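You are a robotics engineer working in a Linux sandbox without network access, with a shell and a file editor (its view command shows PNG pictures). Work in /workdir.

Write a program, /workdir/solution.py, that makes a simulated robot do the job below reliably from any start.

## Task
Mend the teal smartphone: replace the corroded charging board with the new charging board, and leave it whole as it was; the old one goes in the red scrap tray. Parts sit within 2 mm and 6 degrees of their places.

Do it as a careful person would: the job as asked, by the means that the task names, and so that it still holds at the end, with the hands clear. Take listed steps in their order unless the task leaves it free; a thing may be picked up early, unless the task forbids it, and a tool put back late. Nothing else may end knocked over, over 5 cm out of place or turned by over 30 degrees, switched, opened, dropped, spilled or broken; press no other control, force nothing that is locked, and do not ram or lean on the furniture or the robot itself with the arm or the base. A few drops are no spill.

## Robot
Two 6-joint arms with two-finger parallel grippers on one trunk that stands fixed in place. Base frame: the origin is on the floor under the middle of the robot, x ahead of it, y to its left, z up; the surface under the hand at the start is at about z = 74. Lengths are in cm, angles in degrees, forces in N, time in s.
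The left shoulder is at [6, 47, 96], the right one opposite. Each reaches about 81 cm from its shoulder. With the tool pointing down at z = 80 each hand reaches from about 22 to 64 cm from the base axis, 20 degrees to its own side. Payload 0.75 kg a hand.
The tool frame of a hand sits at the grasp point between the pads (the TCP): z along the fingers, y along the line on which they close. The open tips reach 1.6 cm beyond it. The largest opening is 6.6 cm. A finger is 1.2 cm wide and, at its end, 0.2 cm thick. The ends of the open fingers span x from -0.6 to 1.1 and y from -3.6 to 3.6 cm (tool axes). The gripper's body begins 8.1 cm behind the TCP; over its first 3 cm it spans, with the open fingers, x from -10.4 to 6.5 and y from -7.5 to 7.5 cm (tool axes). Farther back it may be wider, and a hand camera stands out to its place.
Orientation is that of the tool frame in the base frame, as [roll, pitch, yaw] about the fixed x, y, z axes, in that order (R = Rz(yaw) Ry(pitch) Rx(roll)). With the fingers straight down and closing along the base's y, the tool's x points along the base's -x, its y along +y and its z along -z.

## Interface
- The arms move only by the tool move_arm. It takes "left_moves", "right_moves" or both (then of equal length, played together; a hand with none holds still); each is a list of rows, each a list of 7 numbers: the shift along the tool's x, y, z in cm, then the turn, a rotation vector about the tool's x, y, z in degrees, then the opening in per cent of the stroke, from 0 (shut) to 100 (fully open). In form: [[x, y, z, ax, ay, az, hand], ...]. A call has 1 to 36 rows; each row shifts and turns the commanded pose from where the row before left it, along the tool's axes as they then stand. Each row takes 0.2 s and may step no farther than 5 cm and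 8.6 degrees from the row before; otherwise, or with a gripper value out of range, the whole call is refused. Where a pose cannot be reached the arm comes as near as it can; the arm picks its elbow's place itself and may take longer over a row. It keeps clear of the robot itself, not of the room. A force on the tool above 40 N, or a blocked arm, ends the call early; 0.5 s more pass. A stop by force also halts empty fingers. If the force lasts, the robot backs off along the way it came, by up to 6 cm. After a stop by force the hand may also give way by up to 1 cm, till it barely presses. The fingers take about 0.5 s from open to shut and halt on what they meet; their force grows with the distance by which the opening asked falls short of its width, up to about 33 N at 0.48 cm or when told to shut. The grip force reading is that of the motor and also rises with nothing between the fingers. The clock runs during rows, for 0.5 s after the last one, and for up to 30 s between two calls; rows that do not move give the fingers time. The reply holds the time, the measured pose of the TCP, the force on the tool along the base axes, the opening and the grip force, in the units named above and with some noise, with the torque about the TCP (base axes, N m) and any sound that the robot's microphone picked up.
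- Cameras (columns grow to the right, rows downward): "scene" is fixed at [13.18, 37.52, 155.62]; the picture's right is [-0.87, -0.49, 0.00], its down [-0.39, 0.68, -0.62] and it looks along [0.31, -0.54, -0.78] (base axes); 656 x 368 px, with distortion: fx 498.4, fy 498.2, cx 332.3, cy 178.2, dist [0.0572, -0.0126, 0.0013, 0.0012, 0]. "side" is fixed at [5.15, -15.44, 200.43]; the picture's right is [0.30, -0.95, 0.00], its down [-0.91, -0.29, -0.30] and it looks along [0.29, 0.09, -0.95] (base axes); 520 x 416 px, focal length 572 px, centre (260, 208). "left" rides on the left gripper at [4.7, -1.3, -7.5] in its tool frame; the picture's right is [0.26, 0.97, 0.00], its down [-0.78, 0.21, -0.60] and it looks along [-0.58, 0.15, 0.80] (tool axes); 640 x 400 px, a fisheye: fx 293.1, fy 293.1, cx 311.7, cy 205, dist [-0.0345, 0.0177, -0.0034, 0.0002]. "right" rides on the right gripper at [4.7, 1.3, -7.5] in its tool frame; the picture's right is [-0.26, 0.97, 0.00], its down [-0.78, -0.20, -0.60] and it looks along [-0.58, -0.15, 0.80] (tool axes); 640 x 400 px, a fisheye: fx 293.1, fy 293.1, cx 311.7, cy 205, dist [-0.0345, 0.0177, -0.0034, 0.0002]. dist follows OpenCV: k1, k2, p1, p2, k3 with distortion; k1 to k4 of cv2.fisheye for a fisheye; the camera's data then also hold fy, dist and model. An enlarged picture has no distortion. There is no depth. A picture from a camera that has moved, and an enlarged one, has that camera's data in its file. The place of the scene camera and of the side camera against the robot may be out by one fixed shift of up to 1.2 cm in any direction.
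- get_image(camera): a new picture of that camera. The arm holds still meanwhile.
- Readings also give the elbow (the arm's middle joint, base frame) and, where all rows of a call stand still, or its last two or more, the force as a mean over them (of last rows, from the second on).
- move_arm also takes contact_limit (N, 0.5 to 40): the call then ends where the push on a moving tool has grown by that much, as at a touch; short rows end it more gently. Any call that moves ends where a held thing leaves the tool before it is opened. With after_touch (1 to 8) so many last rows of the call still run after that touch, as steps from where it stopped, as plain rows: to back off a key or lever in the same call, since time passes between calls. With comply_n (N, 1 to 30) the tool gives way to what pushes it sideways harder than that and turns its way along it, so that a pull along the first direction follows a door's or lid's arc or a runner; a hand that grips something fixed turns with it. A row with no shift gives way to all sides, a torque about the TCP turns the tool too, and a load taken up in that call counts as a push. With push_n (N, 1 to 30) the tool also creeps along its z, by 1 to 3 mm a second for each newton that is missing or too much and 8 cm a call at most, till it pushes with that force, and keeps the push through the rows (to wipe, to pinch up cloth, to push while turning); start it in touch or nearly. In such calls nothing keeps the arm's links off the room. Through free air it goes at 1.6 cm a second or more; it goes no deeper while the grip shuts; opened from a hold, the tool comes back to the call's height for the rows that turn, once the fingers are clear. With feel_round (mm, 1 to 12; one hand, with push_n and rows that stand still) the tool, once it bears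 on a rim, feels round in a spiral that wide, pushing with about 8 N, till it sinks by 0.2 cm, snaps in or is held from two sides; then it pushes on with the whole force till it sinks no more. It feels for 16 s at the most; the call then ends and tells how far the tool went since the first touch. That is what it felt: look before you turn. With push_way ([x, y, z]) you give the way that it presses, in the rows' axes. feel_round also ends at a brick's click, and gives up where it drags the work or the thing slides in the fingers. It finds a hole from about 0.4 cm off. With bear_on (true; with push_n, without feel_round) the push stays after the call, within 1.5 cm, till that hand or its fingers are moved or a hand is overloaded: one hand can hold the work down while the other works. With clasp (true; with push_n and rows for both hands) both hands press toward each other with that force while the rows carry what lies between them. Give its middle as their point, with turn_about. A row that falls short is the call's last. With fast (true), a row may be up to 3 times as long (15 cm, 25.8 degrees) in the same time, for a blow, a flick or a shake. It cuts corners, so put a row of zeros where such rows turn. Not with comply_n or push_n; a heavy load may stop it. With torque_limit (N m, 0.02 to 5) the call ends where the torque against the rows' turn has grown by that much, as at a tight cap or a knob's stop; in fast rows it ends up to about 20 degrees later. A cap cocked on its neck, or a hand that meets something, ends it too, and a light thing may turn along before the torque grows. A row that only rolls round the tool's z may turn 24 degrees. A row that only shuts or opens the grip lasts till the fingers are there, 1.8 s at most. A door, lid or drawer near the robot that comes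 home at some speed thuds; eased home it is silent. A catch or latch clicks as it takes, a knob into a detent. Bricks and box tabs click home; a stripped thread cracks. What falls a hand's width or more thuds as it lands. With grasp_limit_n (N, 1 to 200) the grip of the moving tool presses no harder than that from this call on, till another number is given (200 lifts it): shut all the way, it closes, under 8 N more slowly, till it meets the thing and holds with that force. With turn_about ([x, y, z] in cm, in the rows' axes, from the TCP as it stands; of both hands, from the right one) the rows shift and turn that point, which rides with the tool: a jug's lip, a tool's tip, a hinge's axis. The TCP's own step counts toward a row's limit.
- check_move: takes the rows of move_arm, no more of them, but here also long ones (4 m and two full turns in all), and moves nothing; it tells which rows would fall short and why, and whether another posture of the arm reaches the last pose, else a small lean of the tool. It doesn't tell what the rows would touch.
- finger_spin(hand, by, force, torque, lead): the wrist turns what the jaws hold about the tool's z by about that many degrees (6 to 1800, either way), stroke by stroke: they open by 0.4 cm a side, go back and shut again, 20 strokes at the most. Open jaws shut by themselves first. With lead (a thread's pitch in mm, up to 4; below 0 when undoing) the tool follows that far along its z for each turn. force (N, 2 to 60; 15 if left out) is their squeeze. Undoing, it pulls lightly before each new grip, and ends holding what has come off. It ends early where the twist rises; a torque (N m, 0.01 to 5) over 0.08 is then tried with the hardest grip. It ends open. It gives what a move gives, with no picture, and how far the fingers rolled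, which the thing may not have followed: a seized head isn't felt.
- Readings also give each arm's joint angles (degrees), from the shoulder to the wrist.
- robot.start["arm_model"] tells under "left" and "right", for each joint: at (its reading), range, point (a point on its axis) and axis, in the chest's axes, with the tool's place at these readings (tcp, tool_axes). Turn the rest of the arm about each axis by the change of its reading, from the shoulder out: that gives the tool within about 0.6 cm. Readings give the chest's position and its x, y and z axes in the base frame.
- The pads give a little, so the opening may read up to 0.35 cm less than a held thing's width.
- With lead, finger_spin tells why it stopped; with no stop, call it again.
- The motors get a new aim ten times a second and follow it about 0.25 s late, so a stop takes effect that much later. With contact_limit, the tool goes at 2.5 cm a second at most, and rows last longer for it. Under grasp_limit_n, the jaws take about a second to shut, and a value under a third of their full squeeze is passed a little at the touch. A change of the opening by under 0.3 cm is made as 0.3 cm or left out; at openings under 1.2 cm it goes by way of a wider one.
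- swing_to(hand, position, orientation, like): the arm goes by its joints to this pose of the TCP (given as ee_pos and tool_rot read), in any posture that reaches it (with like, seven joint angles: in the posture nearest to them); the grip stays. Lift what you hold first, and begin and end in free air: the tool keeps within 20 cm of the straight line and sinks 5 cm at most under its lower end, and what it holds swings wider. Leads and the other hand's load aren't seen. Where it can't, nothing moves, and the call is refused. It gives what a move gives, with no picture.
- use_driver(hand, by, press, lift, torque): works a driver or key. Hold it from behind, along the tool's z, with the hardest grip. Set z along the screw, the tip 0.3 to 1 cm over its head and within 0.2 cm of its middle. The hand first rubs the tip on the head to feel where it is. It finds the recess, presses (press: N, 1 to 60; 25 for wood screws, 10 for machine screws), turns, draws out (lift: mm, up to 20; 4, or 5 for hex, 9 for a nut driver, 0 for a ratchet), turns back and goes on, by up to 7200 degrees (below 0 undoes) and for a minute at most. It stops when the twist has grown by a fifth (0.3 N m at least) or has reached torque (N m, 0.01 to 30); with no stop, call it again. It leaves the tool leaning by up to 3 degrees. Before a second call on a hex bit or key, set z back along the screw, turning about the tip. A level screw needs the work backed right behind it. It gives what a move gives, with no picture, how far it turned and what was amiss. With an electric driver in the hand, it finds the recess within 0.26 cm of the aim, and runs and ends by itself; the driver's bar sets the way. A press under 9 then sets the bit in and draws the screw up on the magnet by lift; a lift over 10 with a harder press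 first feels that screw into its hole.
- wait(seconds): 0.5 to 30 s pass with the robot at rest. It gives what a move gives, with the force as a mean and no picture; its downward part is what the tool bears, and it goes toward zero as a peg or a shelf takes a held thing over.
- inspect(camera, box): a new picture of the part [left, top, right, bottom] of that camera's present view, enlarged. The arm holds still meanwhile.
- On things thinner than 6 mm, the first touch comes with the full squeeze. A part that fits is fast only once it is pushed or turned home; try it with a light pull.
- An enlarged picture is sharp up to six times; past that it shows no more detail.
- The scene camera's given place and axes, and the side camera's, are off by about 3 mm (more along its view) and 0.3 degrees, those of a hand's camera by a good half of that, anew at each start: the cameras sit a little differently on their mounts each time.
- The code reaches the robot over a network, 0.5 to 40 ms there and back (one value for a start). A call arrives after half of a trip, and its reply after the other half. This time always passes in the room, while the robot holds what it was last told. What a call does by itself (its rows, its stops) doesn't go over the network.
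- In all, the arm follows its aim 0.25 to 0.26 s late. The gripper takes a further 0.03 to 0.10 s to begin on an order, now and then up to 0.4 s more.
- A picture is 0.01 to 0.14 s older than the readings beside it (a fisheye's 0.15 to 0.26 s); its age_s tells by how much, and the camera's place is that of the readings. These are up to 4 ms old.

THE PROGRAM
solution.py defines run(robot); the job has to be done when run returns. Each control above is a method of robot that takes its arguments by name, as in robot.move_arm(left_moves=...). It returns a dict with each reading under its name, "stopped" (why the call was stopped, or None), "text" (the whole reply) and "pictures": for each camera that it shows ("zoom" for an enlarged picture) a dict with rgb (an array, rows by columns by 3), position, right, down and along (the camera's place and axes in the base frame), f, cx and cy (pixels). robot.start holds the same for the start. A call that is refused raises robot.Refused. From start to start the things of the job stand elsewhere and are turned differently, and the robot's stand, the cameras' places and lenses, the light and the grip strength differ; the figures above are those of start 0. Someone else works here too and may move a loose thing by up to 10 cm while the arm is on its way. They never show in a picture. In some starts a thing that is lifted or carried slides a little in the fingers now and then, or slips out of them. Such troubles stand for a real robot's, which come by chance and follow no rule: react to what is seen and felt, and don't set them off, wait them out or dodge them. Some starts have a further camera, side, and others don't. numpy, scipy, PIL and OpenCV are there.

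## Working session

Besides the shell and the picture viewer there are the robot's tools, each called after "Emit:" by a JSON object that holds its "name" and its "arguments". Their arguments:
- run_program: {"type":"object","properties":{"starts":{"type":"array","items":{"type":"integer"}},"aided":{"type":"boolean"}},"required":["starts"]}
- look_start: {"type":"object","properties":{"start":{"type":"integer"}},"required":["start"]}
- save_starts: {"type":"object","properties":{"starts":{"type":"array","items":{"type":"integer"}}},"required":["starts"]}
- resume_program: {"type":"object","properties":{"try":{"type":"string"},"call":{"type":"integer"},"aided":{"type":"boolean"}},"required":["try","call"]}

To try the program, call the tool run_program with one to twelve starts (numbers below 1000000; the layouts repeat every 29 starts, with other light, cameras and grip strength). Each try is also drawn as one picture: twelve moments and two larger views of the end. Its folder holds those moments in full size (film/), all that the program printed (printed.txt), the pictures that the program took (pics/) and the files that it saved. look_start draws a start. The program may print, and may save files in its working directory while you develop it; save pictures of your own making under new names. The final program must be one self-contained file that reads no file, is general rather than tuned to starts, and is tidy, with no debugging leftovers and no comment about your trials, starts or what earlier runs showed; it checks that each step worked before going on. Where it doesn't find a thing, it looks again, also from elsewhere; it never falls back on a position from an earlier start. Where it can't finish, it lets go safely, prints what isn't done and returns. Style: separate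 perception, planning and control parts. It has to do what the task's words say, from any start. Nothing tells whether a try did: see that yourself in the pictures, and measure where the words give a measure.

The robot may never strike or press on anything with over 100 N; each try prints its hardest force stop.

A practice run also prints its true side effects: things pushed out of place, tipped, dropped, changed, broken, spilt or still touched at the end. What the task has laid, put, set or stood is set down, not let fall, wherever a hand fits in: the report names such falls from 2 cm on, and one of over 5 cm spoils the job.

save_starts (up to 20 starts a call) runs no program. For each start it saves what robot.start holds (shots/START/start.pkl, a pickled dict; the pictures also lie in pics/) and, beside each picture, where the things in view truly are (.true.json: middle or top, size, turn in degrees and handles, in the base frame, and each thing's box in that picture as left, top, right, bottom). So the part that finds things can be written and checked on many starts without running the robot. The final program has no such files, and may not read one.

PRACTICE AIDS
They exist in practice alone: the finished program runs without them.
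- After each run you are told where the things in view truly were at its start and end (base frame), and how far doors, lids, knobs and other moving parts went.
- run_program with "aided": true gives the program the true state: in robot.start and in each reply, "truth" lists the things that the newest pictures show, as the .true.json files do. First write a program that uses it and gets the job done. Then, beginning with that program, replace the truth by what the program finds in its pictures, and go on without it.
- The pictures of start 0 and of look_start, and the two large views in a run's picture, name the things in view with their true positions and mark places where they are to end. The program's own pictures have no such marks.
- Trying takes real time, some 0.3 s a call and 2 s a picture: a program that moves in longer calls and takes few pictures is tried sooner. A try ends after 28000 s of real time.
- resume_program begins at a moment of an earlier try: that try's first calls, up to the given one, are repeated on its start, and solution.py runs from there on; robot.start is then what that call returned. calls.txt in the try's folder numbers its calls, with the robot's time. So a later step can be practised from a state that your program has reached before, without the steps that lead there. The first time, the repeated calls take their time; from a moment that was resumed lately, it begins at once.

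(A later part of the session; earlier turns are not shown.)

```bash
cd /workdir; ls; ls src tools; wc -l src/*; cat dev.json; diff -rq src /tmp/src_055
```

```text
dev.json
pics
runs
shots
solution.py
src
start0
tools
view
src:
a_base.py
b_solid.py
c_models.py
d_vision.py
f_kin.py
g_arm.py
h_hand.py
i_bench.py
j_plan.py
k_handling.py
l_repair.py
z_run.py

tools:
cand.py
cases.py
closes.py
dev.py
drops.py
dv.py
ev2.sh
evs.py
evt.py
evu.py
ex.py
final.sh
hook_edge.py
hook_jam.py
inside.py
lg.sh
lib0.py
lib1.py
lk.py
mk.sh
mont.py
names.py
ok.py
ov.py
plans.py
plot.py
pv.py
sm.sh
srch.py
sub.py
tumb.py
tv.py
util.py
why.py
wt.py
    73 src/a_base.py
    95 src/b_solid.py
    79 src/c_models.py
   415 src/d_vision.py
    61 src/f_kin.py
    89 src/g_arm.py
   170 src/h_hand.py
   375 src/i_bench.py
   256 src/j_plan.py
   425 src/k_handling.py
   238 src/l_repair.py
    16 src/z_run.py
  2292 total
{"resume":"055_start2073/s3.pkl","stop":7}
Files src/b_solid.py and /tmp/src_055/b_solid.py differ
Files src/c_models.py and /tmp/src_055/c_models.py differ
Files src/d_vision.py and /tmp/src_055/d_vision.py differ
Files src/i_bench.py and /tmp/src_055/i_bench.py differ
Files src/j_plan.py and /tmp/src_055/j_plan.py differ
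Files src/k_handling.py and /tmp/src_055/k_handling.py differ
```

```bash
cd /workdir; cat src/a_base.py src/b_solid.py src/c_models.py
```

```text
"""Mend the teal smartphone: swap its corroded charging board for the new one.

The file has four parts: shapes (what things look like), perception (where they are),
control (moving the soft arms) and planning (the steps of the repair and their checks).
Lengths are in cm and angles in degrees.  Poses are 4 x 4 matrices.
"""
import itertools

import cv2
import numpy as np
from scipy.ndimage import maximum_filter1d
from scipy.spatial import ConvexHull, Delaunay
from scipy.spatial.transform import Rotation


class Trouble(Exception):
    """A step could not be done."""


def turn(vector):
    return Rotation.from_rotvec(vector, degrees=True).as_matrix()


def turn_of(matrix):
    return Rotation.from_matrix(matrix).as_rotvec(degrees=True)


def pose(position=(0, 0, 0), rotation=None, yaw=0.0):
    result = np.eye(4)
    result[:3, :3] = turn([0, 0, yaw]) if rotation is None else rotation
    result[:3, 3] = position
    return result


def inverse(p):
    return pose(-p[:3, :3].T @ p[:3, 3], p[:3, :3].T)


def apply(p, points):
    return np.asarray(points, float) @ p[:3, :3].T + p[:3, 3]


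def nudge(step):
    """The pose for a small step: three shifts, then a rotation vector."""
    return pose(step[:3], turn(step[3:]))


def rigid(p):
    """The same pose, rid of the rounding errors that would grow from one correction to the next."""
    return nudge(step_of(p))


def step_of(p):
    return np.r_[p[:3, 3], turn_of(p[:3, :3])]


def yaw_of(p):
    return float(np.degrees(np.arctan2(p[1, 0], p[0, 0])))


def tilt_of(p):
    return float(np.degrees(np.arccos(np.clip(p[2, 2], -1, 1))))


def best_of(entries):
    """Of some (score, thing) pairs the one with the highest score."""
    return max(entries, key=lambda entry: entry[0], default=(0.0, None))


def wrap(angle, period=360.0):
    return (angle + period / 2) % period - period / 2


# ----------------------------------------------------------------------------- shapes

class Solid:
    """A convex solid with the edges by which it can be found.  Glossy sides turn grey when seen at a slant."""

    def __init__(self, corners, colour, edges=(), side=None, gloss=0.0):
        planes = ConvexHull(corners).equations
        self.planes = planes[np.unique(planes.round(5), axis=0, return_index=True)[1]]
        self.corners = np.asarray(corners, float)
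        self.colour = np.array(colour, float)
        self.side = 0.7 * self.colour if side is None else np.array(side, float)
        self.edges, self.gloss = list(edges), gloss


def prism(outline, z0, z1, colour, sharp=True, **options):
    low = np.c_[outline, np.full(len(outline), z0)]
    top = np.c_[outline, np.full(len(outline), z1)]
    rings = [top, low] if z1 - z0 > 0.08 else [top]
    edges = [(ring[i - 1], ring[i]) for ring in rings for i in range(len(ring))]
    return Solid(np.r_[low, top], colour, edges if sharp else (), **options)


def rounded(x0, x1, y0, y1, radius):
    corners = np.array([(x1, y1), (x0, y1), (x0, y0), (x1, y0)], float)
    if not radius:
        return corners
    signs = np.array([(1, 1), (-1, 1), (-1, -1), (1, -1)])
    return np.array([c - radius * s + radius * np.array([np.cos(a), np.sin(a)])
                     for k, (c, s) in enumerate(zip(corners, signs))
                     for a in np.radians(90 * k + np.arange(0, 91, 22.5))])


def box(x0, x1, y0, y1, z0, z1, colour, radius=0.0, **options):
    return prism(rounded(x0, x1, y0, y1, radius), z0, z1, colour, **options)


def wall(length, width, radius, thickness, z0, z1, colour, **options):
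    """A closed wall with rounded corners about the origin, as a list of solids."""
    outer, inner = (rounded(d - length / 2, length / 2 - d, d - width / 2, width / 2 - d, radius - d)
                    for d in (0, thickness))
    pieces = [prism(np.array([outer[i - 1], outer[i], inner[i], inner[i - 1]]), z0, z1, colour, **options)
              for i in range(len(outer))]
    for piece in pieces:
        piece.edges = piece.edges[1::2]
    return pieces


def disc(x, y, radius, z0, z1, colour, **options):
    angles = np.radians(np.arange(0, 360, 18))
    return prism(np.c_[x + radius * np.cos(angles), y + radius * np.sin(angles)], z0, z1, colour, **options)


class Body:
    """A rigid thing made of solids.  Edges that should show less contrast than faintest are not looked for.

    One with a slope is the bare outline of a plate that has tumbled: it lies on its face, leans, or stands on an edge.
    """

    def __init__(self, solids, spacing=0.1, grey=False, faintest=0.55, slope=None):
        self.solids, self.grey, self.faintest, self.slope = solids, grey, faintest, slope
        self.corners = np.concatenate([s.corners for s in solids])
        self.low, self.high = self.corners.min(0), self.corners.max(0)
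        self.middle = (self.low + self.high) / 2
        self.middles = np.array([(s.corners.min(0) + s.corners.max(0)) / 2 for s in solids])
        self.radii = np.array([np.linalg.norm(s.corners - m, axis=1).max() for s, m in zip(solids, self.middles)])
        points, tangents = [np.zeros((0, 3))], [np.zeros((0, 3))]
        for solid in solids:
            for a, b in solid.edges:
                length = np.linalg.norm(b - a)
                count = max(1, int(length / spacing))
                points.append(a + np.outer((np.arange(count) + 0.5) / count, b - a))
                tangents.append(np.tile((b - a) / length, (count, 1)))
        self.points, self.tangents = np.concatenate(points), np.concatenate(tangents)

    def cast(self, origin, rays):
        """How far each unit ray goes till it meets the body, and the colour there."""
        depth, colour = np.full(len(rays), np.inf), np.zeros((len(rays), 3))
        offsets = self.middles - origin
        near = (offsets ** 2).sum(1)[:, None] - (offsets @ rays.T) ** 2 < self.radii[:, None] ** 2
        for solid, candidates in zip(self.solids, near):
            index = np.flatnonzero(candidates)
            if not len(index):
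                continue
            rate = rays[index] @ solid.planes[:, :3].T
            reach = -(solid.planes[:, :3] @ origin + solid.planes[:, 3]) / np.where(rate == 0, 1e-12, rate)
            entries = np.where(rate < 0, reach, -np.inf)
            enter, leave = entries.max(1), np.where(rate >= 0, reach, np.inf).min(1)
            hit = (enter < leave) & (enter > 0) & (enter < depth[index])
            face = entries[hit].argmax(1)
            side = solid.side + solid.gloss * (1 + rate[hit, face, None]) ** 2 * (125 - solid.side)
            depth[index[hit]] = enter[hit]
            colour[index[hit]] = np.where(solid.planes[face, 2:3] > 0.5, solid.colour, side)
        return depth, colour


BENCH, PEDESTAL = -1.4, -0.6
BENCH_GREY = np.array([140.0, 138.0, 135.0])
ORANGE, TEAL, STEEL, BLACK = (175, 82, 28), (35, 100, 100), (150, 150, 150), (25, 25, 25)
DARK, SLATE, BLUE, AMBER, COPPER = (40, 40, 43), (52, 52, 54), (20, 50, 115), (130, 90, 10), (135, 75, 22)
PAD_GREY, STOP_GREY, WHITE, FINGER_GREY = (88, 84, 78), (95, 95, 97), (180, 175, 170), (35, 33, 32)
GOLD, PAD_BLUE, GROOVE, RED = (130, 90, 25), (116, 133, 150), (48, 60, 75), (125, 22, 22)

HOLDER = Body(
    [box(-8.2, 8.2, -4.39, 4.39, -1.4, 0, ORANGE, radius=0.58)]
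    + [disc(x, y, 0.29, 0, 0.1, (120, 118, 115)) for x in (-7.42, 7.42) for y in (-3.61, 3.61)]
    + [box(x - 0.6, x + 0.6, y - 0.2, y + 0.2, 0, 0.44, STOP_GREY, side=(45, 45, 45))
       for x in (-4.6, 4.6) for y in (-3.24, 3.24)]
    + [box(x - 0.4, x + 0.4, -1.8, 1.8, 0, 0.44, STOP_GREY, side=(45, 45, 45)) for x in (-6.85, 6.85)])
COVER = Body([box(-6.3, 6.3, -2.9, 2.9, 0.46, 1.38, TEAL, radius=0.78, side=(40, 70, 70), gloss=1.0),
              disc(4.97, 1.55, 0.7, 1.38, 1.42, BLACK), box(4.67, 5.29, 0.09, 0.5, 1.38, 1.39, WHITE)])
FRAME = Body([box(-6.2, 6.2, -2.8, 2.8, 0, 0.3, (30, 30, 32), radius=0.68, sharp=False)]
             + wall(12.6, 5.8, 0.78, 0.15, 0, 0.5, DARK, side=BLACK)
             + [box(2.25, 5.92, -2.6, 2.6, 0.3, 0.47, BLUE, radius=0.4), box(4.1, 5.61, -2.2, 0.2, 0.47, 0.7, STEEL),
                box(2.4, 3.3, 1.1, 2.3, 0.47, 0.65, BLACK), box(4.3, 5.6, 0.91, 2.19, 0.47, 1.13, BLACK),
                disc(4.97, 1.55, 0.47, 1.13, 1.14, STEEL), disc(4.97, 1.55, 0.36, 1.13, 1.145, BLACK),
                box(-3.7, 1.9, -0.15, 2.2, 0.3, 0.4, PAD_GREY), box(-3.7, 1.9, -2.2, -1.45, 0.3, 0.4, PAD_GREY)])
COIL = Body([box(-2.8, 1.2, -2.5, 2.5, 0.6, 1.15, SLATE), disc(-0.8, 0, 1.845, 1.15, 1.16, COPPER),
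             disc(-0.8, 0, 0.8, 1.15, 1.165, SLATE)])
BATTERY = Body([box(-3.7, 1.9, -2.2, 2.2, 0.4, 0.9, WHITE), box(1.45, 1.86, -2.16, 2.16, 0.9, 0.91, BLACK)]
               + [box(x0, x1, -1.5, 1.5, 0.9, 0.901, share * np.array(WHITE), sharp=False)
                  for x0, x1, share in ((-3.17, -2.6, 0.6), (-2.2, -1.4, 0.85), (-1.05, 0.1, 0.8), (0.57, 1.03, 0.55))],
               faintest=0.35)
GUARD = Body([box(-5.85, -4.15, -1.55, 0.45, 0.8, 1.2, (120, 120, 120), side=(110, 110, 110))]
             + [disc(-5, y, 0.12, 1.2, 1.205, BLACK) for y in (-1.25, 0.15)], grey=True)
SPEAKER = Body([box(-5.7, -4.3, 0.8, 2.3, 0.45, 1.14, BLACK),
                box(-5.45, -4.55, 1.05, 2.05, 1.14, 1.15, (120, 120, 120))])
CABLE = Body([box(-4.0, 2.1, -1.4, -0.2, 0.3, 0.38, AMBER)]
             + [solid for x in (-4.55, 2.65) for solid in (box(x - 0.35, x + 0.35, -1.5, -0.1, 0.5, 0.8, AMBER),
                                                           box(x - 0.24, x + 0.24, -1.4, -0.2, 0.78, 0.81, STOP_GREY))]
             + [box(x - 0.15, x + 0.15, -1.4, -0.2, 0.45, 0.55, AMBER, sharp=False) for x in (-4.05, 2.15)])
PAD = Body([box(-7.2, -2.8, -3.8, 3.8, -0.8, -0.6, PAD_BLUE, radius=0.4),
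            box(-6.0, -4.0, -1.75, 1.75, -0.6, 0.3, PAD_BLUE)])
MAT = Body([box(-8.4, 8.4, -6.2, 6.2, -1.4, -1.2, PAD_BLUE, radius=0.5),
            box(-7.85, 7.85, -5.6, 5.6, -1.2, -0.35, GROOVE, side=GROOVE, sharp=False)]
           + [box(x - 0.17, x + 0.17, -5.6, 5.6, -0.35, -0.3, PAD_BLUE) for x in np.arange(-11, 12) * 0.7])
TRAY = Body([box(-6.0, 6.0, -4.25, 4.25, -1.4, -1.0, RED, radius=0.7, sharp=False)]
            + wall(12.5, 9.0, 0.9, 0.3, -1.4, 0.8, RED, side=RED))


def board(colour, shell):
    socket = [(-5.865, -5.725, 0.775, 2.325), (-4.275, -4.135, 0.775, 2.325),
              (-5.725, -4.275, 0.635, 0.775), (-5.725, -4.275, 2.325, 2.465)]
    return Body([box(-5.9, -4.1, -2.5, 2.5, 0.3, 0.45, colour), box(-5.79, -4.52, -2.39, -1.66, 0.45, 0.78, BLACK),
                 box(-5.9, -5.18, -0.44, 0.44, 0.45, 0.74, shell, radius=0.1),
                 box(-4.8, -4.3, -1.4, -0.2, 0.44, 0.46, GOLD)]
                + [box(*piece, 0.45, 0.55, BLACK) for piece in socket])


def blank(body, slope, spin):
    """A grey plate of a body's size without its marks, spun about its normal and then raised at its end toward x."""
    signs = np.array(list(itertools.product((-0.5, 0.5), repeat=3)))
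    corners = signs * (body.high - body.low) @ (turn([0, -slope, 0]) @ turn([0, 0, spin])).T
    corners += np.r_[body.middle[:2], body.low[2] - corners[:, 2].min()]
    edges = [(corners[a], corners[a + b]) for a in range(8) for b in (1, 2, 4) if not a & b]
    return Body([Solid(corners, (152, 152, 152), edges, (126, 126, 126))], faintest=0.05, slope=slope)


def finger(sign):
    """One finger in the tool frame, with the gripping edge of its tip at y = 0."""
    blade = np.array([(0.89, 0, 1.6), (0.89, 0.18, 1.6), (-0.1, 0, 1.57), (-0.1, 0.18, 1.57),
                      (1.88, 0.53, -3.4), (1.88, 2.41, -3.4), (-1.88, 0.5, -3.4), (-1.88, 2.41, -3.4)]) * [1, sign, 1]
    edges = [(blade[a], blade[b]) for a, b in ((0, 1), (0, 2), (1, 5), (2, 6), (0, 4))]
    profile = [(1.9 + 1.1 * np.cos(a), -5.3 + 1.1 * np.sin(a)) for a in np.radians(range(0, 360, 30))]
    profile += [(1.9, -3.4), (-1.9, -3.4), (-2.6, -5.5), (-2.6, -8.0), (2.6, -8.0)]
    knuckle = np.array([(x, sign * y, z) for x, z in profile for y in (0.55, 3.0)])
    return Body([Solid(blade, FINGER_GREY, edges, FINGER_GREY), Solid(knuckle, FINGER_GREY, (), FINGER_GREY)], 0.04)


PHONE_IN_HOLDER = Body(HOLDER.solids + FRAME.solids[:21] + COVER.solids)
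OLD_BOARD, NEW_BOARD = board((50, 58, 30), (110, 85, 65)), board(BLUE, STEEL)
TUMBLED_GUARD = [blank(GUARD, 0, 0)] + [blank(GUARD, slope, spin) for slope in (53, 90) for spin in (0, 90)]
FINGERS = {sign: finger(sign) for sign in (-1, 1)}
```

```bash
cd /workdir; cat src/d_vision.py
```

```text
# ----------------------------------------------------------------------------- perception

class View:
    """A picture with its lens.  Points are given in the camera's own frame."""

    def __init__(self, picture):
        self.rgb = picture["rgb"]
        self.height, self.width = self.rgb.shape[:2]
        self.focal = np.array([picture["f"], picture.get("fy", picture["f"])], float)
        self.centre = np.array([picture["cx"], picture["cy"]], float) - 0.5
        self.model, self.dist = picture.get("model"), picture.get("dist")
        axes = np.c_[picture["right"], picture["down"], picture["along"]]
        self.pose = pose(picture["position"], Rotation.from_matrix(axes).as_matrix())
        self.smooth = cv2.GaussianBlur(self.rgb.astype(np.float32), (0, 0), 0.8)

    def bend(self, flat):
        k, r2 = self.dist, (flat ** 2).sum(-1, keepdims=True)
        x, y = flat[..., :1], flat[..., 1:]
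        skew = np.concatenate([2 * k[2] * x * y + k[3] * (r2 + 2 * x * x),
                               k[2] * (r2 + 2 * y * y) + 2 * k[3] * x * y], -1)
        return flat * (1 + r2 * (k[0] + r2 * (k[1] + r2 * k[4]))) + skew

    def stretch(self, angle):
        k, a2 = self.dist, angle ** 2
        return 1 + a2 * (k[0] + a2 * (k[1] + a2 * (k[2] + a2 * k[3])))

    def project(self, points):
        if self.model == "fisheye":
            radius = np.linalg.norm(points[..., :2], axis=-1, keepdims=True) + 1e-12
            angle = np.arctan2(radius, points[..., 2:])
            flat = points[..., :2] / radius * angle * self.stretch(angle)
        else:
            flat = points[..., :2] / np.maximum(points[..., 2:], 1e-3)
            if self.model:
                flat = self.bend(np.clip(flat, -1.5, 1.5))
        return flat * self.focal + self.centre

    def rays(self, pixels):
        flat = (pixels - self.centre) / self.focal
        if self.model == "fisheye":
            angle = radius = np.linalg.norm(flat, axis=-1, keepdims=True) + 1e-12
            for _ in range(5):
                angle = radius / self.stretch(angle)
            return np.concatenate([flat / radius * np.sin(angle), np.cos(angle)], -1)
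        ideal = flat
        for _ in range(5 if self.model else 0):
            ideal = ideal + flat - self.bend(ideal)
        rays = np.concatenate([ideal, np.ones_like(ideal[..., :1])], -1)
        return rays / np.linalg.norm(rays, axis=-1, keepdims=True)

    def holds(self, pixels, margin=3):
        inside = (pixels > margin).all(-1) & (pixels < [self.width - 1 - margin, self.height - 1 - margin]).all(-1)
        if self.model == "fisheye":
            inside &= np.linalg.norm((pixels - self.centre) / self.focal, axis=-1) < 1.0
        return inside

    def sample(self, pixels):
        grid = pixels.astype(np.float32).reshape(len(pixels), -1, 2)
        values = cv2.remap(self.smooth, grid[..., 0], grid[..., 1], cv2.INTER_LINEAR, borderMode=cv2.BORDER_REPLICATE)
        return values.reshape(*pixels.shape[:-1], 3)


def enlarge(robot, camera, lens, points, least):
    """A new, enlarged picture of a square that holds these points, given in the camera's frame, as far as it can."""
    pixels = np.clip(lens.project(points), 0, [lens.width, lens.height])
    half = np.clip(np.ptp(pixels, axis=0).max() / 2 + 8, least / 2, lens.height / 2)
    middle = np.clip((pixels.min(0) + pixels.max(0)) / 2, half, [lens.width - half, lens.height - half])
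    square = [int(v) for v in np.r_[middle - half, middle + half]]
    return View(robot.inspect(camera=camera, box=square)["pictures"]["zoom"])


def cast(scene, rays, ground=BENCH_GREY):
    """Depth, colour and index of the body that each camera ray meets first in a list of (body, pose)."""
    depth, which = np.full(len(rays), np.inf), np.full(len(rays), -1)
    colour = np.tile(np.array(ground, float), (len(rays), 1))
    for index, (body, place) in enumerate(scene):
        back = inverse(place)
        d, c = body.cast(back[:3, 3], rays @ back[:3, :3].T)
        nearer = d < depth
        depth[nearer], colour[nearer], which[nearer] = d[nearer], c[nearer], index
    return depth, colour, which


def tone(colour):
    return np.log(colour + 18.0)


def unshaded(tones, share):
    """Tones with only a share of their brightness left, so that shadows and glare count for less than colour."""
    return tones - (1 - share) * tones.mean(-1, keepdims=True)


class Edges:
    """The visible edge points of some bodies in one view, with the edge strength across each of them."""

    STRIDE = 0.5

    def __init__(self, view, scene, targets, frame, reach, vague=(), limit=900):
        self.view, faintest = view, min(scene[i][0].faintest for i in targets)
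        points = np.concatenate([apply(scene[i][1], scene[i][0].points) for i in targets])
        tangents = np.concatenate([scene[i][0].tangents @ scene[i][1][:3, :3].T for i in targets])
        pixels = view.project(points)
        keep = np.flatnonzero(view.holds(pixels, 5) & (points[:, 2] > 1))
        keep = keep[np.random.default_rng(0).permutation(len(keep))[:10 * limit]]
        keep = keep[in_sight(np.eye(4), scene, points[keep])][:2 * limit]
        points, tangents, pixels = points[keep], tangents[keep], pixels[keep]
        self.index = keep  # DEV
        along = view.project(points + 0.01 * tangents) - pixels
        normals = along[:, ::-1] * [1, -1] / (np.linalg.norm(along, axis=1, keepdims=True) + 1e-12)
        probes = pixels[None] + np.array([-1.3, 1.3, -5.0, 5.0])[:, None, None] * normals[None]
        _, colour, which = cast(scene, view.rays(probes.reshape(-1, 2)))
        colour, which = colour.reshape(4, -1, 3), which.reshape(4, -1)
        distance = np.linalg.norm(points, axis=1)
        contrast = tone(colour[1]) - tone(colour[0])
        keep = np.flatnonzero(~np.isin(which, vague).any(0) & (np.linalg.norm(contrast, axis=1) > faintest))[:limit]
        self.points = apply(inverse(frame), points[keep])
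        self.index = self.index[keep]  # DEV
        self.pixels, self.normals = pixels[keep], normals[keep]
        self.scale = view.focal[0] / np.median(distance[keep]) if len(keep) else 1.0
        self.count = len(keep)
        self.span = int(np.ceil((reach * self.scale + 2) / self.STRIDE))
        if self.count:
            self.measure(contrast[keep])

    def measure(self, contrast):
        steps = np.arange(-self.span - 3, self.span + 4) * self.STRIDE
        sideways = self.normals[:, None, ::-1] * [1, -1]
        line = self.pixels[:, None] + steps[None, :, None] * self.normals[:, None]
        values = sum(self.view.sample(line + k * sideways) for k in (-1.5, 0, 1.5)) / 3
        size = np.linalg.norm(contrast, axis=1)[:, None]
        way = (contrast / size)[:, None]
        change = tone(values[:, 6:]) - tone(values[:, :-6])
        match = (change * way).sum(2)
        stray = np.linalg.norm(change - match[..., None] * way, axis=2)
        slope = ((values[:, 5:-1] - values[:, 1:-5]) * np.sign(way)).sum(2)
        # Between two like greys, the light decides which is the brighter.
        match, self.slope = np.where(size < 0.35, np.abs([match, slope]), [match, slope])
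        self.strength = np.tanh(np.maximum(match - 0.6 * stray, 0) / (0.45 * np.clip(size, 0.3, 1.6)))

    def shifts(self, frame):
        """How far each point has moved across its edge, in pixels, with the bodies at this pose."""
        return ((self.view.project(apply(frame, self.points)) - self.pixels) * self.normals).sum(1)

    def jacobian(self, frame):
        base = self.shifts(frame)
        return base, np.stack([(self.shifts(frame @ nudge(d * 1e-3)) - base) * 1e3 for d in np.eye(6)], 1)

    def nearest(self, shifts, window):
        """For each point the best edge near its present shift: its place in pixels, and its strength."""
        rows = np.arange(self.count)
        steps = np.arange(-self.span, self.span + 1) * self.STRIDE
        weighted = self.strength * np.exp(-0.5 * ((steps - shifts[:, None]) / window) ** 2)
        index = np.clip(weighted.argmax(1), 1, 2 * self.span - 1)
        strength = self.strength[rows, index]
        for _ in range(3):
            around = np.stack([self.slope[rows, index + k] for k in (0, -1, 1)])
            index = np.clip(index + np.array([0, -1, 1])[around.argmax(0)], 1, 2 * self.span - 1)
        a, b, c = (self.slope[rows, index + k] for k in (-1, 0, 1))
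        fine = np.clip(0.5 * (a - c) / np.minimum(a - 2 * b + c, -1e-6), -0.6, 0.6)
        return steps[index] + fine * self.STRIDE, strength


class Fit:
    """The motion that brings some bodies to where a view shows them, and the share of their edges found there."""

    def __init__(self, motion, support=0.0, count=0):
        self.motion, self.support, self.count = motion, support, count


def sweep(edges, frame, reach, twist, depth):
    """The best shift and turn in the frame's own plane, and shift along the line of sight, out of a grid."""
    cell = max(reach / 10, 1.0 / edges.scale)
    line = np.arange(-int(reach / cell), int(reach / cell) + 1) * cell
    grid = np.stack(np.meshgrid(line, line), -1).reshape(-1, 2)
    radius, distance = np.linalg.norm(edges.points[:, :2], axis=1).max(), np.linalg.norm(frame[:3, 3])
    turns = int(min(8, np.radians(twist) * radius / cell + 0.5))
    layers = int(min(2, depth / distance * radius / cell + 0.5))
    rows = np.arange(min(edges.count, 300))
    strength = maximum_filter1d(edges.strength[rows], max(1, int(cell * edges.scale / edges.STRIDE)), axis=1)
    moved = grid @ edges.jacobian(frame)[1][rows, :2].T
    best, best_score = frame, -1.0
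    for layer in np.arange(-layers, layers + 1) / max(layers, 1):
        for share in np.arange(-turns, turns + 1) / max(turns, 1):
            lifted = pose(frame[:3, 3] * layer * depth / distance) @ frame
            shifts = edges.shifts(lifted @ pose(yaw=share * twist))[rows] + moved
            index = np.clip((shifts / edges.STRIDE + edges.span + 0.5).astype(int), 0, 2 * edges.span)
            score = strength[rows, index].sum(1)
            score *= 1 - 0.08 * (grid ** 2).sum(1) / reach ** 2 - 0.04 * share ** 2 - 0.03 * layer ** 2
            if score.max() > best_score:
                best, best_score = lifted @ pose([*grid[score.argmax()], 0], yaw=share * twist), score.max()
    return best


def polish(edges, frame, prior, spread, windows):
    """Robust least squares on the edge distances, with the pose held to its prior by the given spread."""
    stiffness = np.diag(1.0 / np.asarray(spread, float) ** 2)
    for window in windows:
        shifts, jacobian = edges.jacobian(frame)
        places, strength = edges.nearest(shifts, window)
        misses = places - shifts
        weights = strength * np.exp(-0.5 * (misses / window) ** 2) * (strength > 0.2) / (4.0 * window) ** 2
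        normal = stiffness + jacobian.T @ (jacobian * weights[:, None])
        pull = jacobian.T @ (weights * misses) - stiffness @ step_of(inverse(prior) @ frame)
        frame = frame @ nudge(np.linalg.solve(normal, pull))
    return frame, float(np.mean((np.abs(misses) < max(1.5, 0.025 * edges.scale)) & (strength > 0.3)))


def fit(view, movers, others, vague, pivot, spread, reach=0.3, twist=0.0, riders=()):
    """Match some bodies to a view.  All bodies come as (body, pose), in the frame in which the view has its pose.

    The others and the vague ones hide what lies behind them, and no edge next to a vague one is used.
    Riders are vague ones that go with the movers.
    The spread (three shifts, three turns) says how far the movers may be off, along and about the pivot's axes.
    """
    camera = inverse(view.pose)
    prior = frame = camera @ pivot
    still = [(body, camera @ place) for body, place in [*vague, *others]]
    unsure = len(movers) + np.arange(len(riders) + len(vague))
    depth, stages = min(spread[2], reach), []
    while reach > 0.22:
        stages.append((reach, twist, depth))
        reach, twist, depth = reach / 4, twist / 4, depth / 2
    for reach, twist, depth in [*stages, (0.12, 0, 0), (0.04, 0, 0)]:
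        scene = [(body, frame @ inverse(pivot) @ place) for body, place in [*movers, *riders]] + still
        edges = Edges(view, scene, range(len(movers)), frame, 1.6 * reach + 0.05 * twist, unsure)
        if edges.count < 8:
            return Fit(np.eye(4))
        if reach > 0.22:
            frame = sweep(edges, frame, reach, twist, depth)
        widest = max(1.5, (0.15 if reach > 0.22 else 0.3) * reach * edges.scale)
        frame, support = polish(edges, frame, prior, spread, np.geomspace(widest, max(1.0, widest / 3), 5))
    return Fit(rigid(view.pose @ frame @ inverse(pivot)), support, edges.count)


def from_above(view, height, middle, radius, cell):
    """The tones of a square on a level plane, as a view shows them, and where it shows them."""
    line = np.arange(-int(radius / cell), int(radius / cell) + 1) * cell
    grid = np.stack([*np.meshgrid(middle[0] + line, middle[1] + line), np.full((len(line),) * 2, height)], -1)
    points = apply(inverse(view.pose), grid)
    pixels = view.project(points)
    seen = view.holds(pixels) & (points[..., 2] > 0.4 * np.linalg.norm(points, axis=-1))
    return tone(view.sample(pixels)), seen


def likely_places(view, body, lift, middle, radius, count=4, yaws=None, ground=BENCH_GREY, share=1.0):
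    """Level poses, the likeliest first, at which a body raised by lift looks like a patch of the view.

    The patch takes in a rim in the ground's colour; with no ground given, only the marks on the body count.
    """
    size = body.high[:2] - body.low[:2]
    cell = max(0.1, np.sqrt(size.prod()) / 28)
    rim, ground = (-1, BENCH_GREY) if ground is None else (3, ground)
    x, y = (np.arange(-n, n + 1) * cell for n in (size / 2 / cell + rim).astype(int))
    rays = np.stack([*np.meshgrid(x, y), np.full((len(y), len(x)), -500.0)], -1).reshape(-1, 3)
    rays /= np.linalg.norm(rays, axis=1, keepdims=True)
    colours = cast([(body, pose(-body.middle - [0, 0, 500]))], rays, ground)[1].reshape(len(y), len(x), 3)
    pattern = cv2.GaussianBlur(tone(colours).astype(np.float32), (0, 0), 0.8)
    pattern = unshaded(pattern - pattern.mean((0, 1)), share)
    height = 0.75 * body.high[2] + 0.25 * body.low[2] + lift
    tones, seen = from_above(view, height, middle, 1.42 * radius + size.max() / 2, cell)
    if not seen.any():
        return []
    tones[~seen] = np.median(tones[seen], 0)
    tones = cv2.GaussianBlur(unshaded(tones, share), (0, 0), 0.6)
    centre, found = (len(tones) - 1) / 2, []
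    step = 10 if size.max() < 6 else 6
    for yaw in np.arange(0, 360, step) if yaws is None else yaws:
        turned = cv2.warpAffine(tones, cv2.getRotationMatrix2D((centre, centre), float(yaw), 1), tones.shape[:2],
                                borderMode=cv2.BORDER_REPLICATE)
        spread = (cv2.blur(turned ** 2, (len(x), len(y))) - cv2.blur(turned, (len(x), len(y))) ** 2).sum(2)
        match = sum(cv2.filter2D(turned[..., k], -1, pattern[..., k]) for k in range(3)) / (len(x) * len(y))
        score = 2 * match / (spread + pattern.var((0, 1)).sum())
        for row, column in np.argwhere((score == cv2.dilate(score, np.ones((9, 9)))) & (score > 0.2)):
            offset = turn([0, 0, yaw])[:2, :2] @ (np.array([column, row]) - centre) * cell
            if np.abs(offset).max() < radius:
                found.append((score[row, column], middle[:2] + offset, yaw))
    places = []
    for _, spot, yaw in sorted(found, key=lambda entry: -entry[0]):
        if len(places) < count and all(np.linalg.norm(spot - other) > 0.4 * size.min() or abs(wrap(yaw - turned)) > 50
                                       for other, turned in places):
            places.append((spot, yaw))
    return [pose([*spot, lift], yaw=yaw) @ pose([*-body.middle[:2], 0]) for spot, yaw in places]


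def plainness(tones):
    """How even and how grey some tones are; 1 at most."""
    unevenness, hue = np.ptp(np.percentile(tones.mean(1), [25, 75])), np.percentile(np.ptp(tones, axis=1), 80)
    return float(1 - 3 * max(unevenness - 0.12, 0) - 5 * max(hue - 0.2, 0))


def likeness(view, body, place, others=(), vague=(), margin=None):
    """How well the colours on and round a body agree with a view, beyond what the other bodies explain; 1 at most.

    For a body that is as grey as the bench, the marks on it may count alone.
    """
    if margin is None:
        margins = [max(0.3, 0.2 * (body.high - body.low)[:2].min())] + [-0.12] * body.grey
        return max(likeness(view, body, place, others, vague, margin) for margin in margins)
    x, y = (np.linspace(body.low[k] - margin, body.high[k] + margin, 70) for k in (0, 1))
    camera = inverse(view.pose)
    grid = np.stack([*np.meshgrid(x, y), np.full((70, 70), body.high[2])], -1).reshape(-1, 3)
    pixels = view.project(apply(camera @ place, grid))
    scene, rays = [(b, camera @ p) for b, p in [(body, place), *others, *vague]], view.rays(pixels)
    _, colours, which = cast(scene, rays)
    seen = view.holds(pixels) & (which <= len(others))
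    if (seen & (which == 0)).sum() < 400:
        return 0.0
    if body.slope is not None:
        outlined = fit(view, [(body, place)], others, vague, place, [0.01] * 6, 0.1).support
        return outlined * plainness(tone(view.sample(pixels))[seen & (which == 0)])
    shown, drawn, bare = tone(view.sample(pixels))[seen], tone(colours[seen]), tone(cast(scene[1:], rays[seen])[1])

    def agreement(tones, share):
        a, b = unshaded(tones - tones.mean(0), share), unshaded(shown - shown.mean(0), share)
        return max(float(2 * (a * b).sum() / ((a ** 2).sum() + (b ** 2).sum())), 0.0)

    return max((agreement(drawn, share) - agreement(bare, share)) / (1 - 0.7 * agreement(bare, share))
               for share in (0.5, 0.15))


def half_turned(body, place):
    return place @ pose(body.middle, yaw=180) @ pose(-body.middle)


def bare_bench(view, middle, radius, cell):
    """Which cells of a square about the holder this view shows as empty bench top."""
    tones, seen = from_above(view, BENCH, middle, radius, cell)
    tones = cv2.GaussianBlur(tones, (0, 0), 1.0)
    steep = np.sqrt(sum((np.gradient(tones, cell, axis=k) ** 2).sum(2) for k in (0, 1)))
    colourless = np.ptp(tones - np.median(tones[seen], 0), axis=2) < 0.25 if seen.any() else seen
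    count, labels = cv2.connectedComponents((seen & colourless & (steep < 0.12)).astype(np.uint8), connectivity=4)
    line = (np.arange(len(tones)) - len(tones) // 2) * cell
    outside = np.maximum(np.abs(line + middle[0])[None] - HOLDER.high[0],
                         np.abs(line + middle[1])[:, None] - HOLDER.high[1])
    ring = (outside > 0) & (outside < 6) & (labels > 0)
    free = np.zeros(seen.shape, bool)
    if ring.sum() * cell ** 2 > 10:
        brightness = tones[ring].sum(1)
        usual = np.median(tones[ring][brightness >= np.median(brightness)], 0)
        for label in np.flatnonzero(np.bincount(labels.ravel())[1:] * cell ** 2 > 15) + 1:
            difference = np.median(tones[labels == label], 0) - usual
            if np.ptp(difference) < 0.08 and abs(difference.mean()) < 0.3:
                free |= labels == label
    return free


def open_bench(view, scene, middle, radius, margin):
    """The points of a square of the bench top, a millimetre apart, their tones, and which are seen past the scene."""
    tones, seen = from_above(view, BENCH, middle, radius, 0.1)
    line = (np.arange(len(tones)) - len(tones) // 2) * 0.1
    points = np.stack([*np.meshgrid(middle[0] + line, middle[1] + line), np.full(seen.shape, BENCH)], -1)
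    seen &= in_sight(view.pose, scene, points.reshape(-1, 3)).reshape(seen.shape)
    return points, tones, cv2.erode(seen.astype(np.uint8), np.ones((2 * round(10 * margin) + 1,) * 2)) > 0


def marks_on_bench(view, scene, middle, radius):
    """The points of a square of the bench top that a view shows past the scene, and which of them look unlike it."""
    points, tones, seen = open_bench(view, scene, middle, radius, 0.6)
    if seen.sum() < 100:
        return np.zeros((0, 3)), np.zeros(0, bool)
    difference = tones[seen] - np.percentile(tones[seen], 60, axis=0)
    steep = np.hypot(*np.gradient(cv2.GaussianBlur(tones.mean(2), (0, 0), 1.0), 0.1))[seen]
    return points[seen], (np.ptp(difference, axis=1) > 0.2) | (steep > 1.7)


def specks_on_bench(view, scene, middle, radius):
    """The points of the bench top at which a view shows small grey things that are not in the scene, plainest first."""
    points, tones, seen = open_bench(view, scene, middle, radius, 0.3)
    seen &= cv2.dilate(np.ptp(tones, axis=2), np.ones((7, 7))) < 0.3
    sharp = seen * np.clip(np.abs(cv2.Laplacian(cv2.GaussianBlur(tones.mean(2), (0, 0), 1.0), -1)) - 0.008, 0, 0.03)
    busy = cv2.GaussianBlur(sharp, (0, 0), 7) - 1.5 * cv2.GaussianBlur(sharp, (0, 0), 20)
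    peaks = (busy == cv2.dilate(busy, np.ones((25, 25)))) & (busy > 0.001)
    return points[peaks][np.argsort(-busy[peaks])]


def in_sight(camera, scene, points):
    """Which points no body of the scene hides from a camera at this pose."""
    rays = points - camera[:3, 3]
    distance = np.linalg.norm(rays, axis=1)
    depth = cast([(body, pose(-camera[:3, 3]) @ place) for body, place in scene], rays / distance[:, None])[0]
    return depth > distance - 0.01


def meeting_point(sights):
    """The point nearest to some lines of sight, each given by a camera's position and a point seen from there."""
    ways = [(point - origin) / np.linalg.norm(point - origin) for origin, point in sights]
    across = [np.eye(3) - np.outer(way, way) for way in ways]
    return np.linalg.solve(sum(across), sum(matrix @ point for matrix, (_, point) in zip(across, sights)))


def find_holder(pictures):
    """The holder's pose in the base frame, and the fixed cameras' views in the holder's frame."""
    body, found = PHONE_IN_HOLDER, []
    for name, picture in pictures.items():
        view, fixed, best = View(picture), name not in ("left", "right"), (0.0, None)
        slack = 0.5 if fixed else 3.0
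        for place in likely_places(view, body, 75.4, np.array([42.0, 0.0]), 30, count=2):
            result = fit(view, [(body, place)], [], [], place, [1.5, 1.5, 0.6 * slack, slack, slack, 5], 2.0, 5)
            for option in (result.motion @ place, half_turned(body, result.motion @ place)):
                score = likeness(view, body, option) * result.support
                if score > best[0]:
                    best = score, option
        if best[0] > 0.15:
            found.append((best[0] + 0.5 * fixed, best[1], view if fixed else None))
    if not found:
        raise Trouble("the phone in its holder is not to be seen")
    holder = max(found, key=lambda entry: entry[0])[1]
    views = []
    for _, place, view in found:
        if view and np.linalg.norm((place - holder)[:3, 3]) < 3:
            view.pose = inverse(pose(place[:3, 3], yaw=yaw_of(holder))) @ view.pose
            views.append(view)
    return pose(holder[:3, 3], yaw=yaw_of(holder)), views
```

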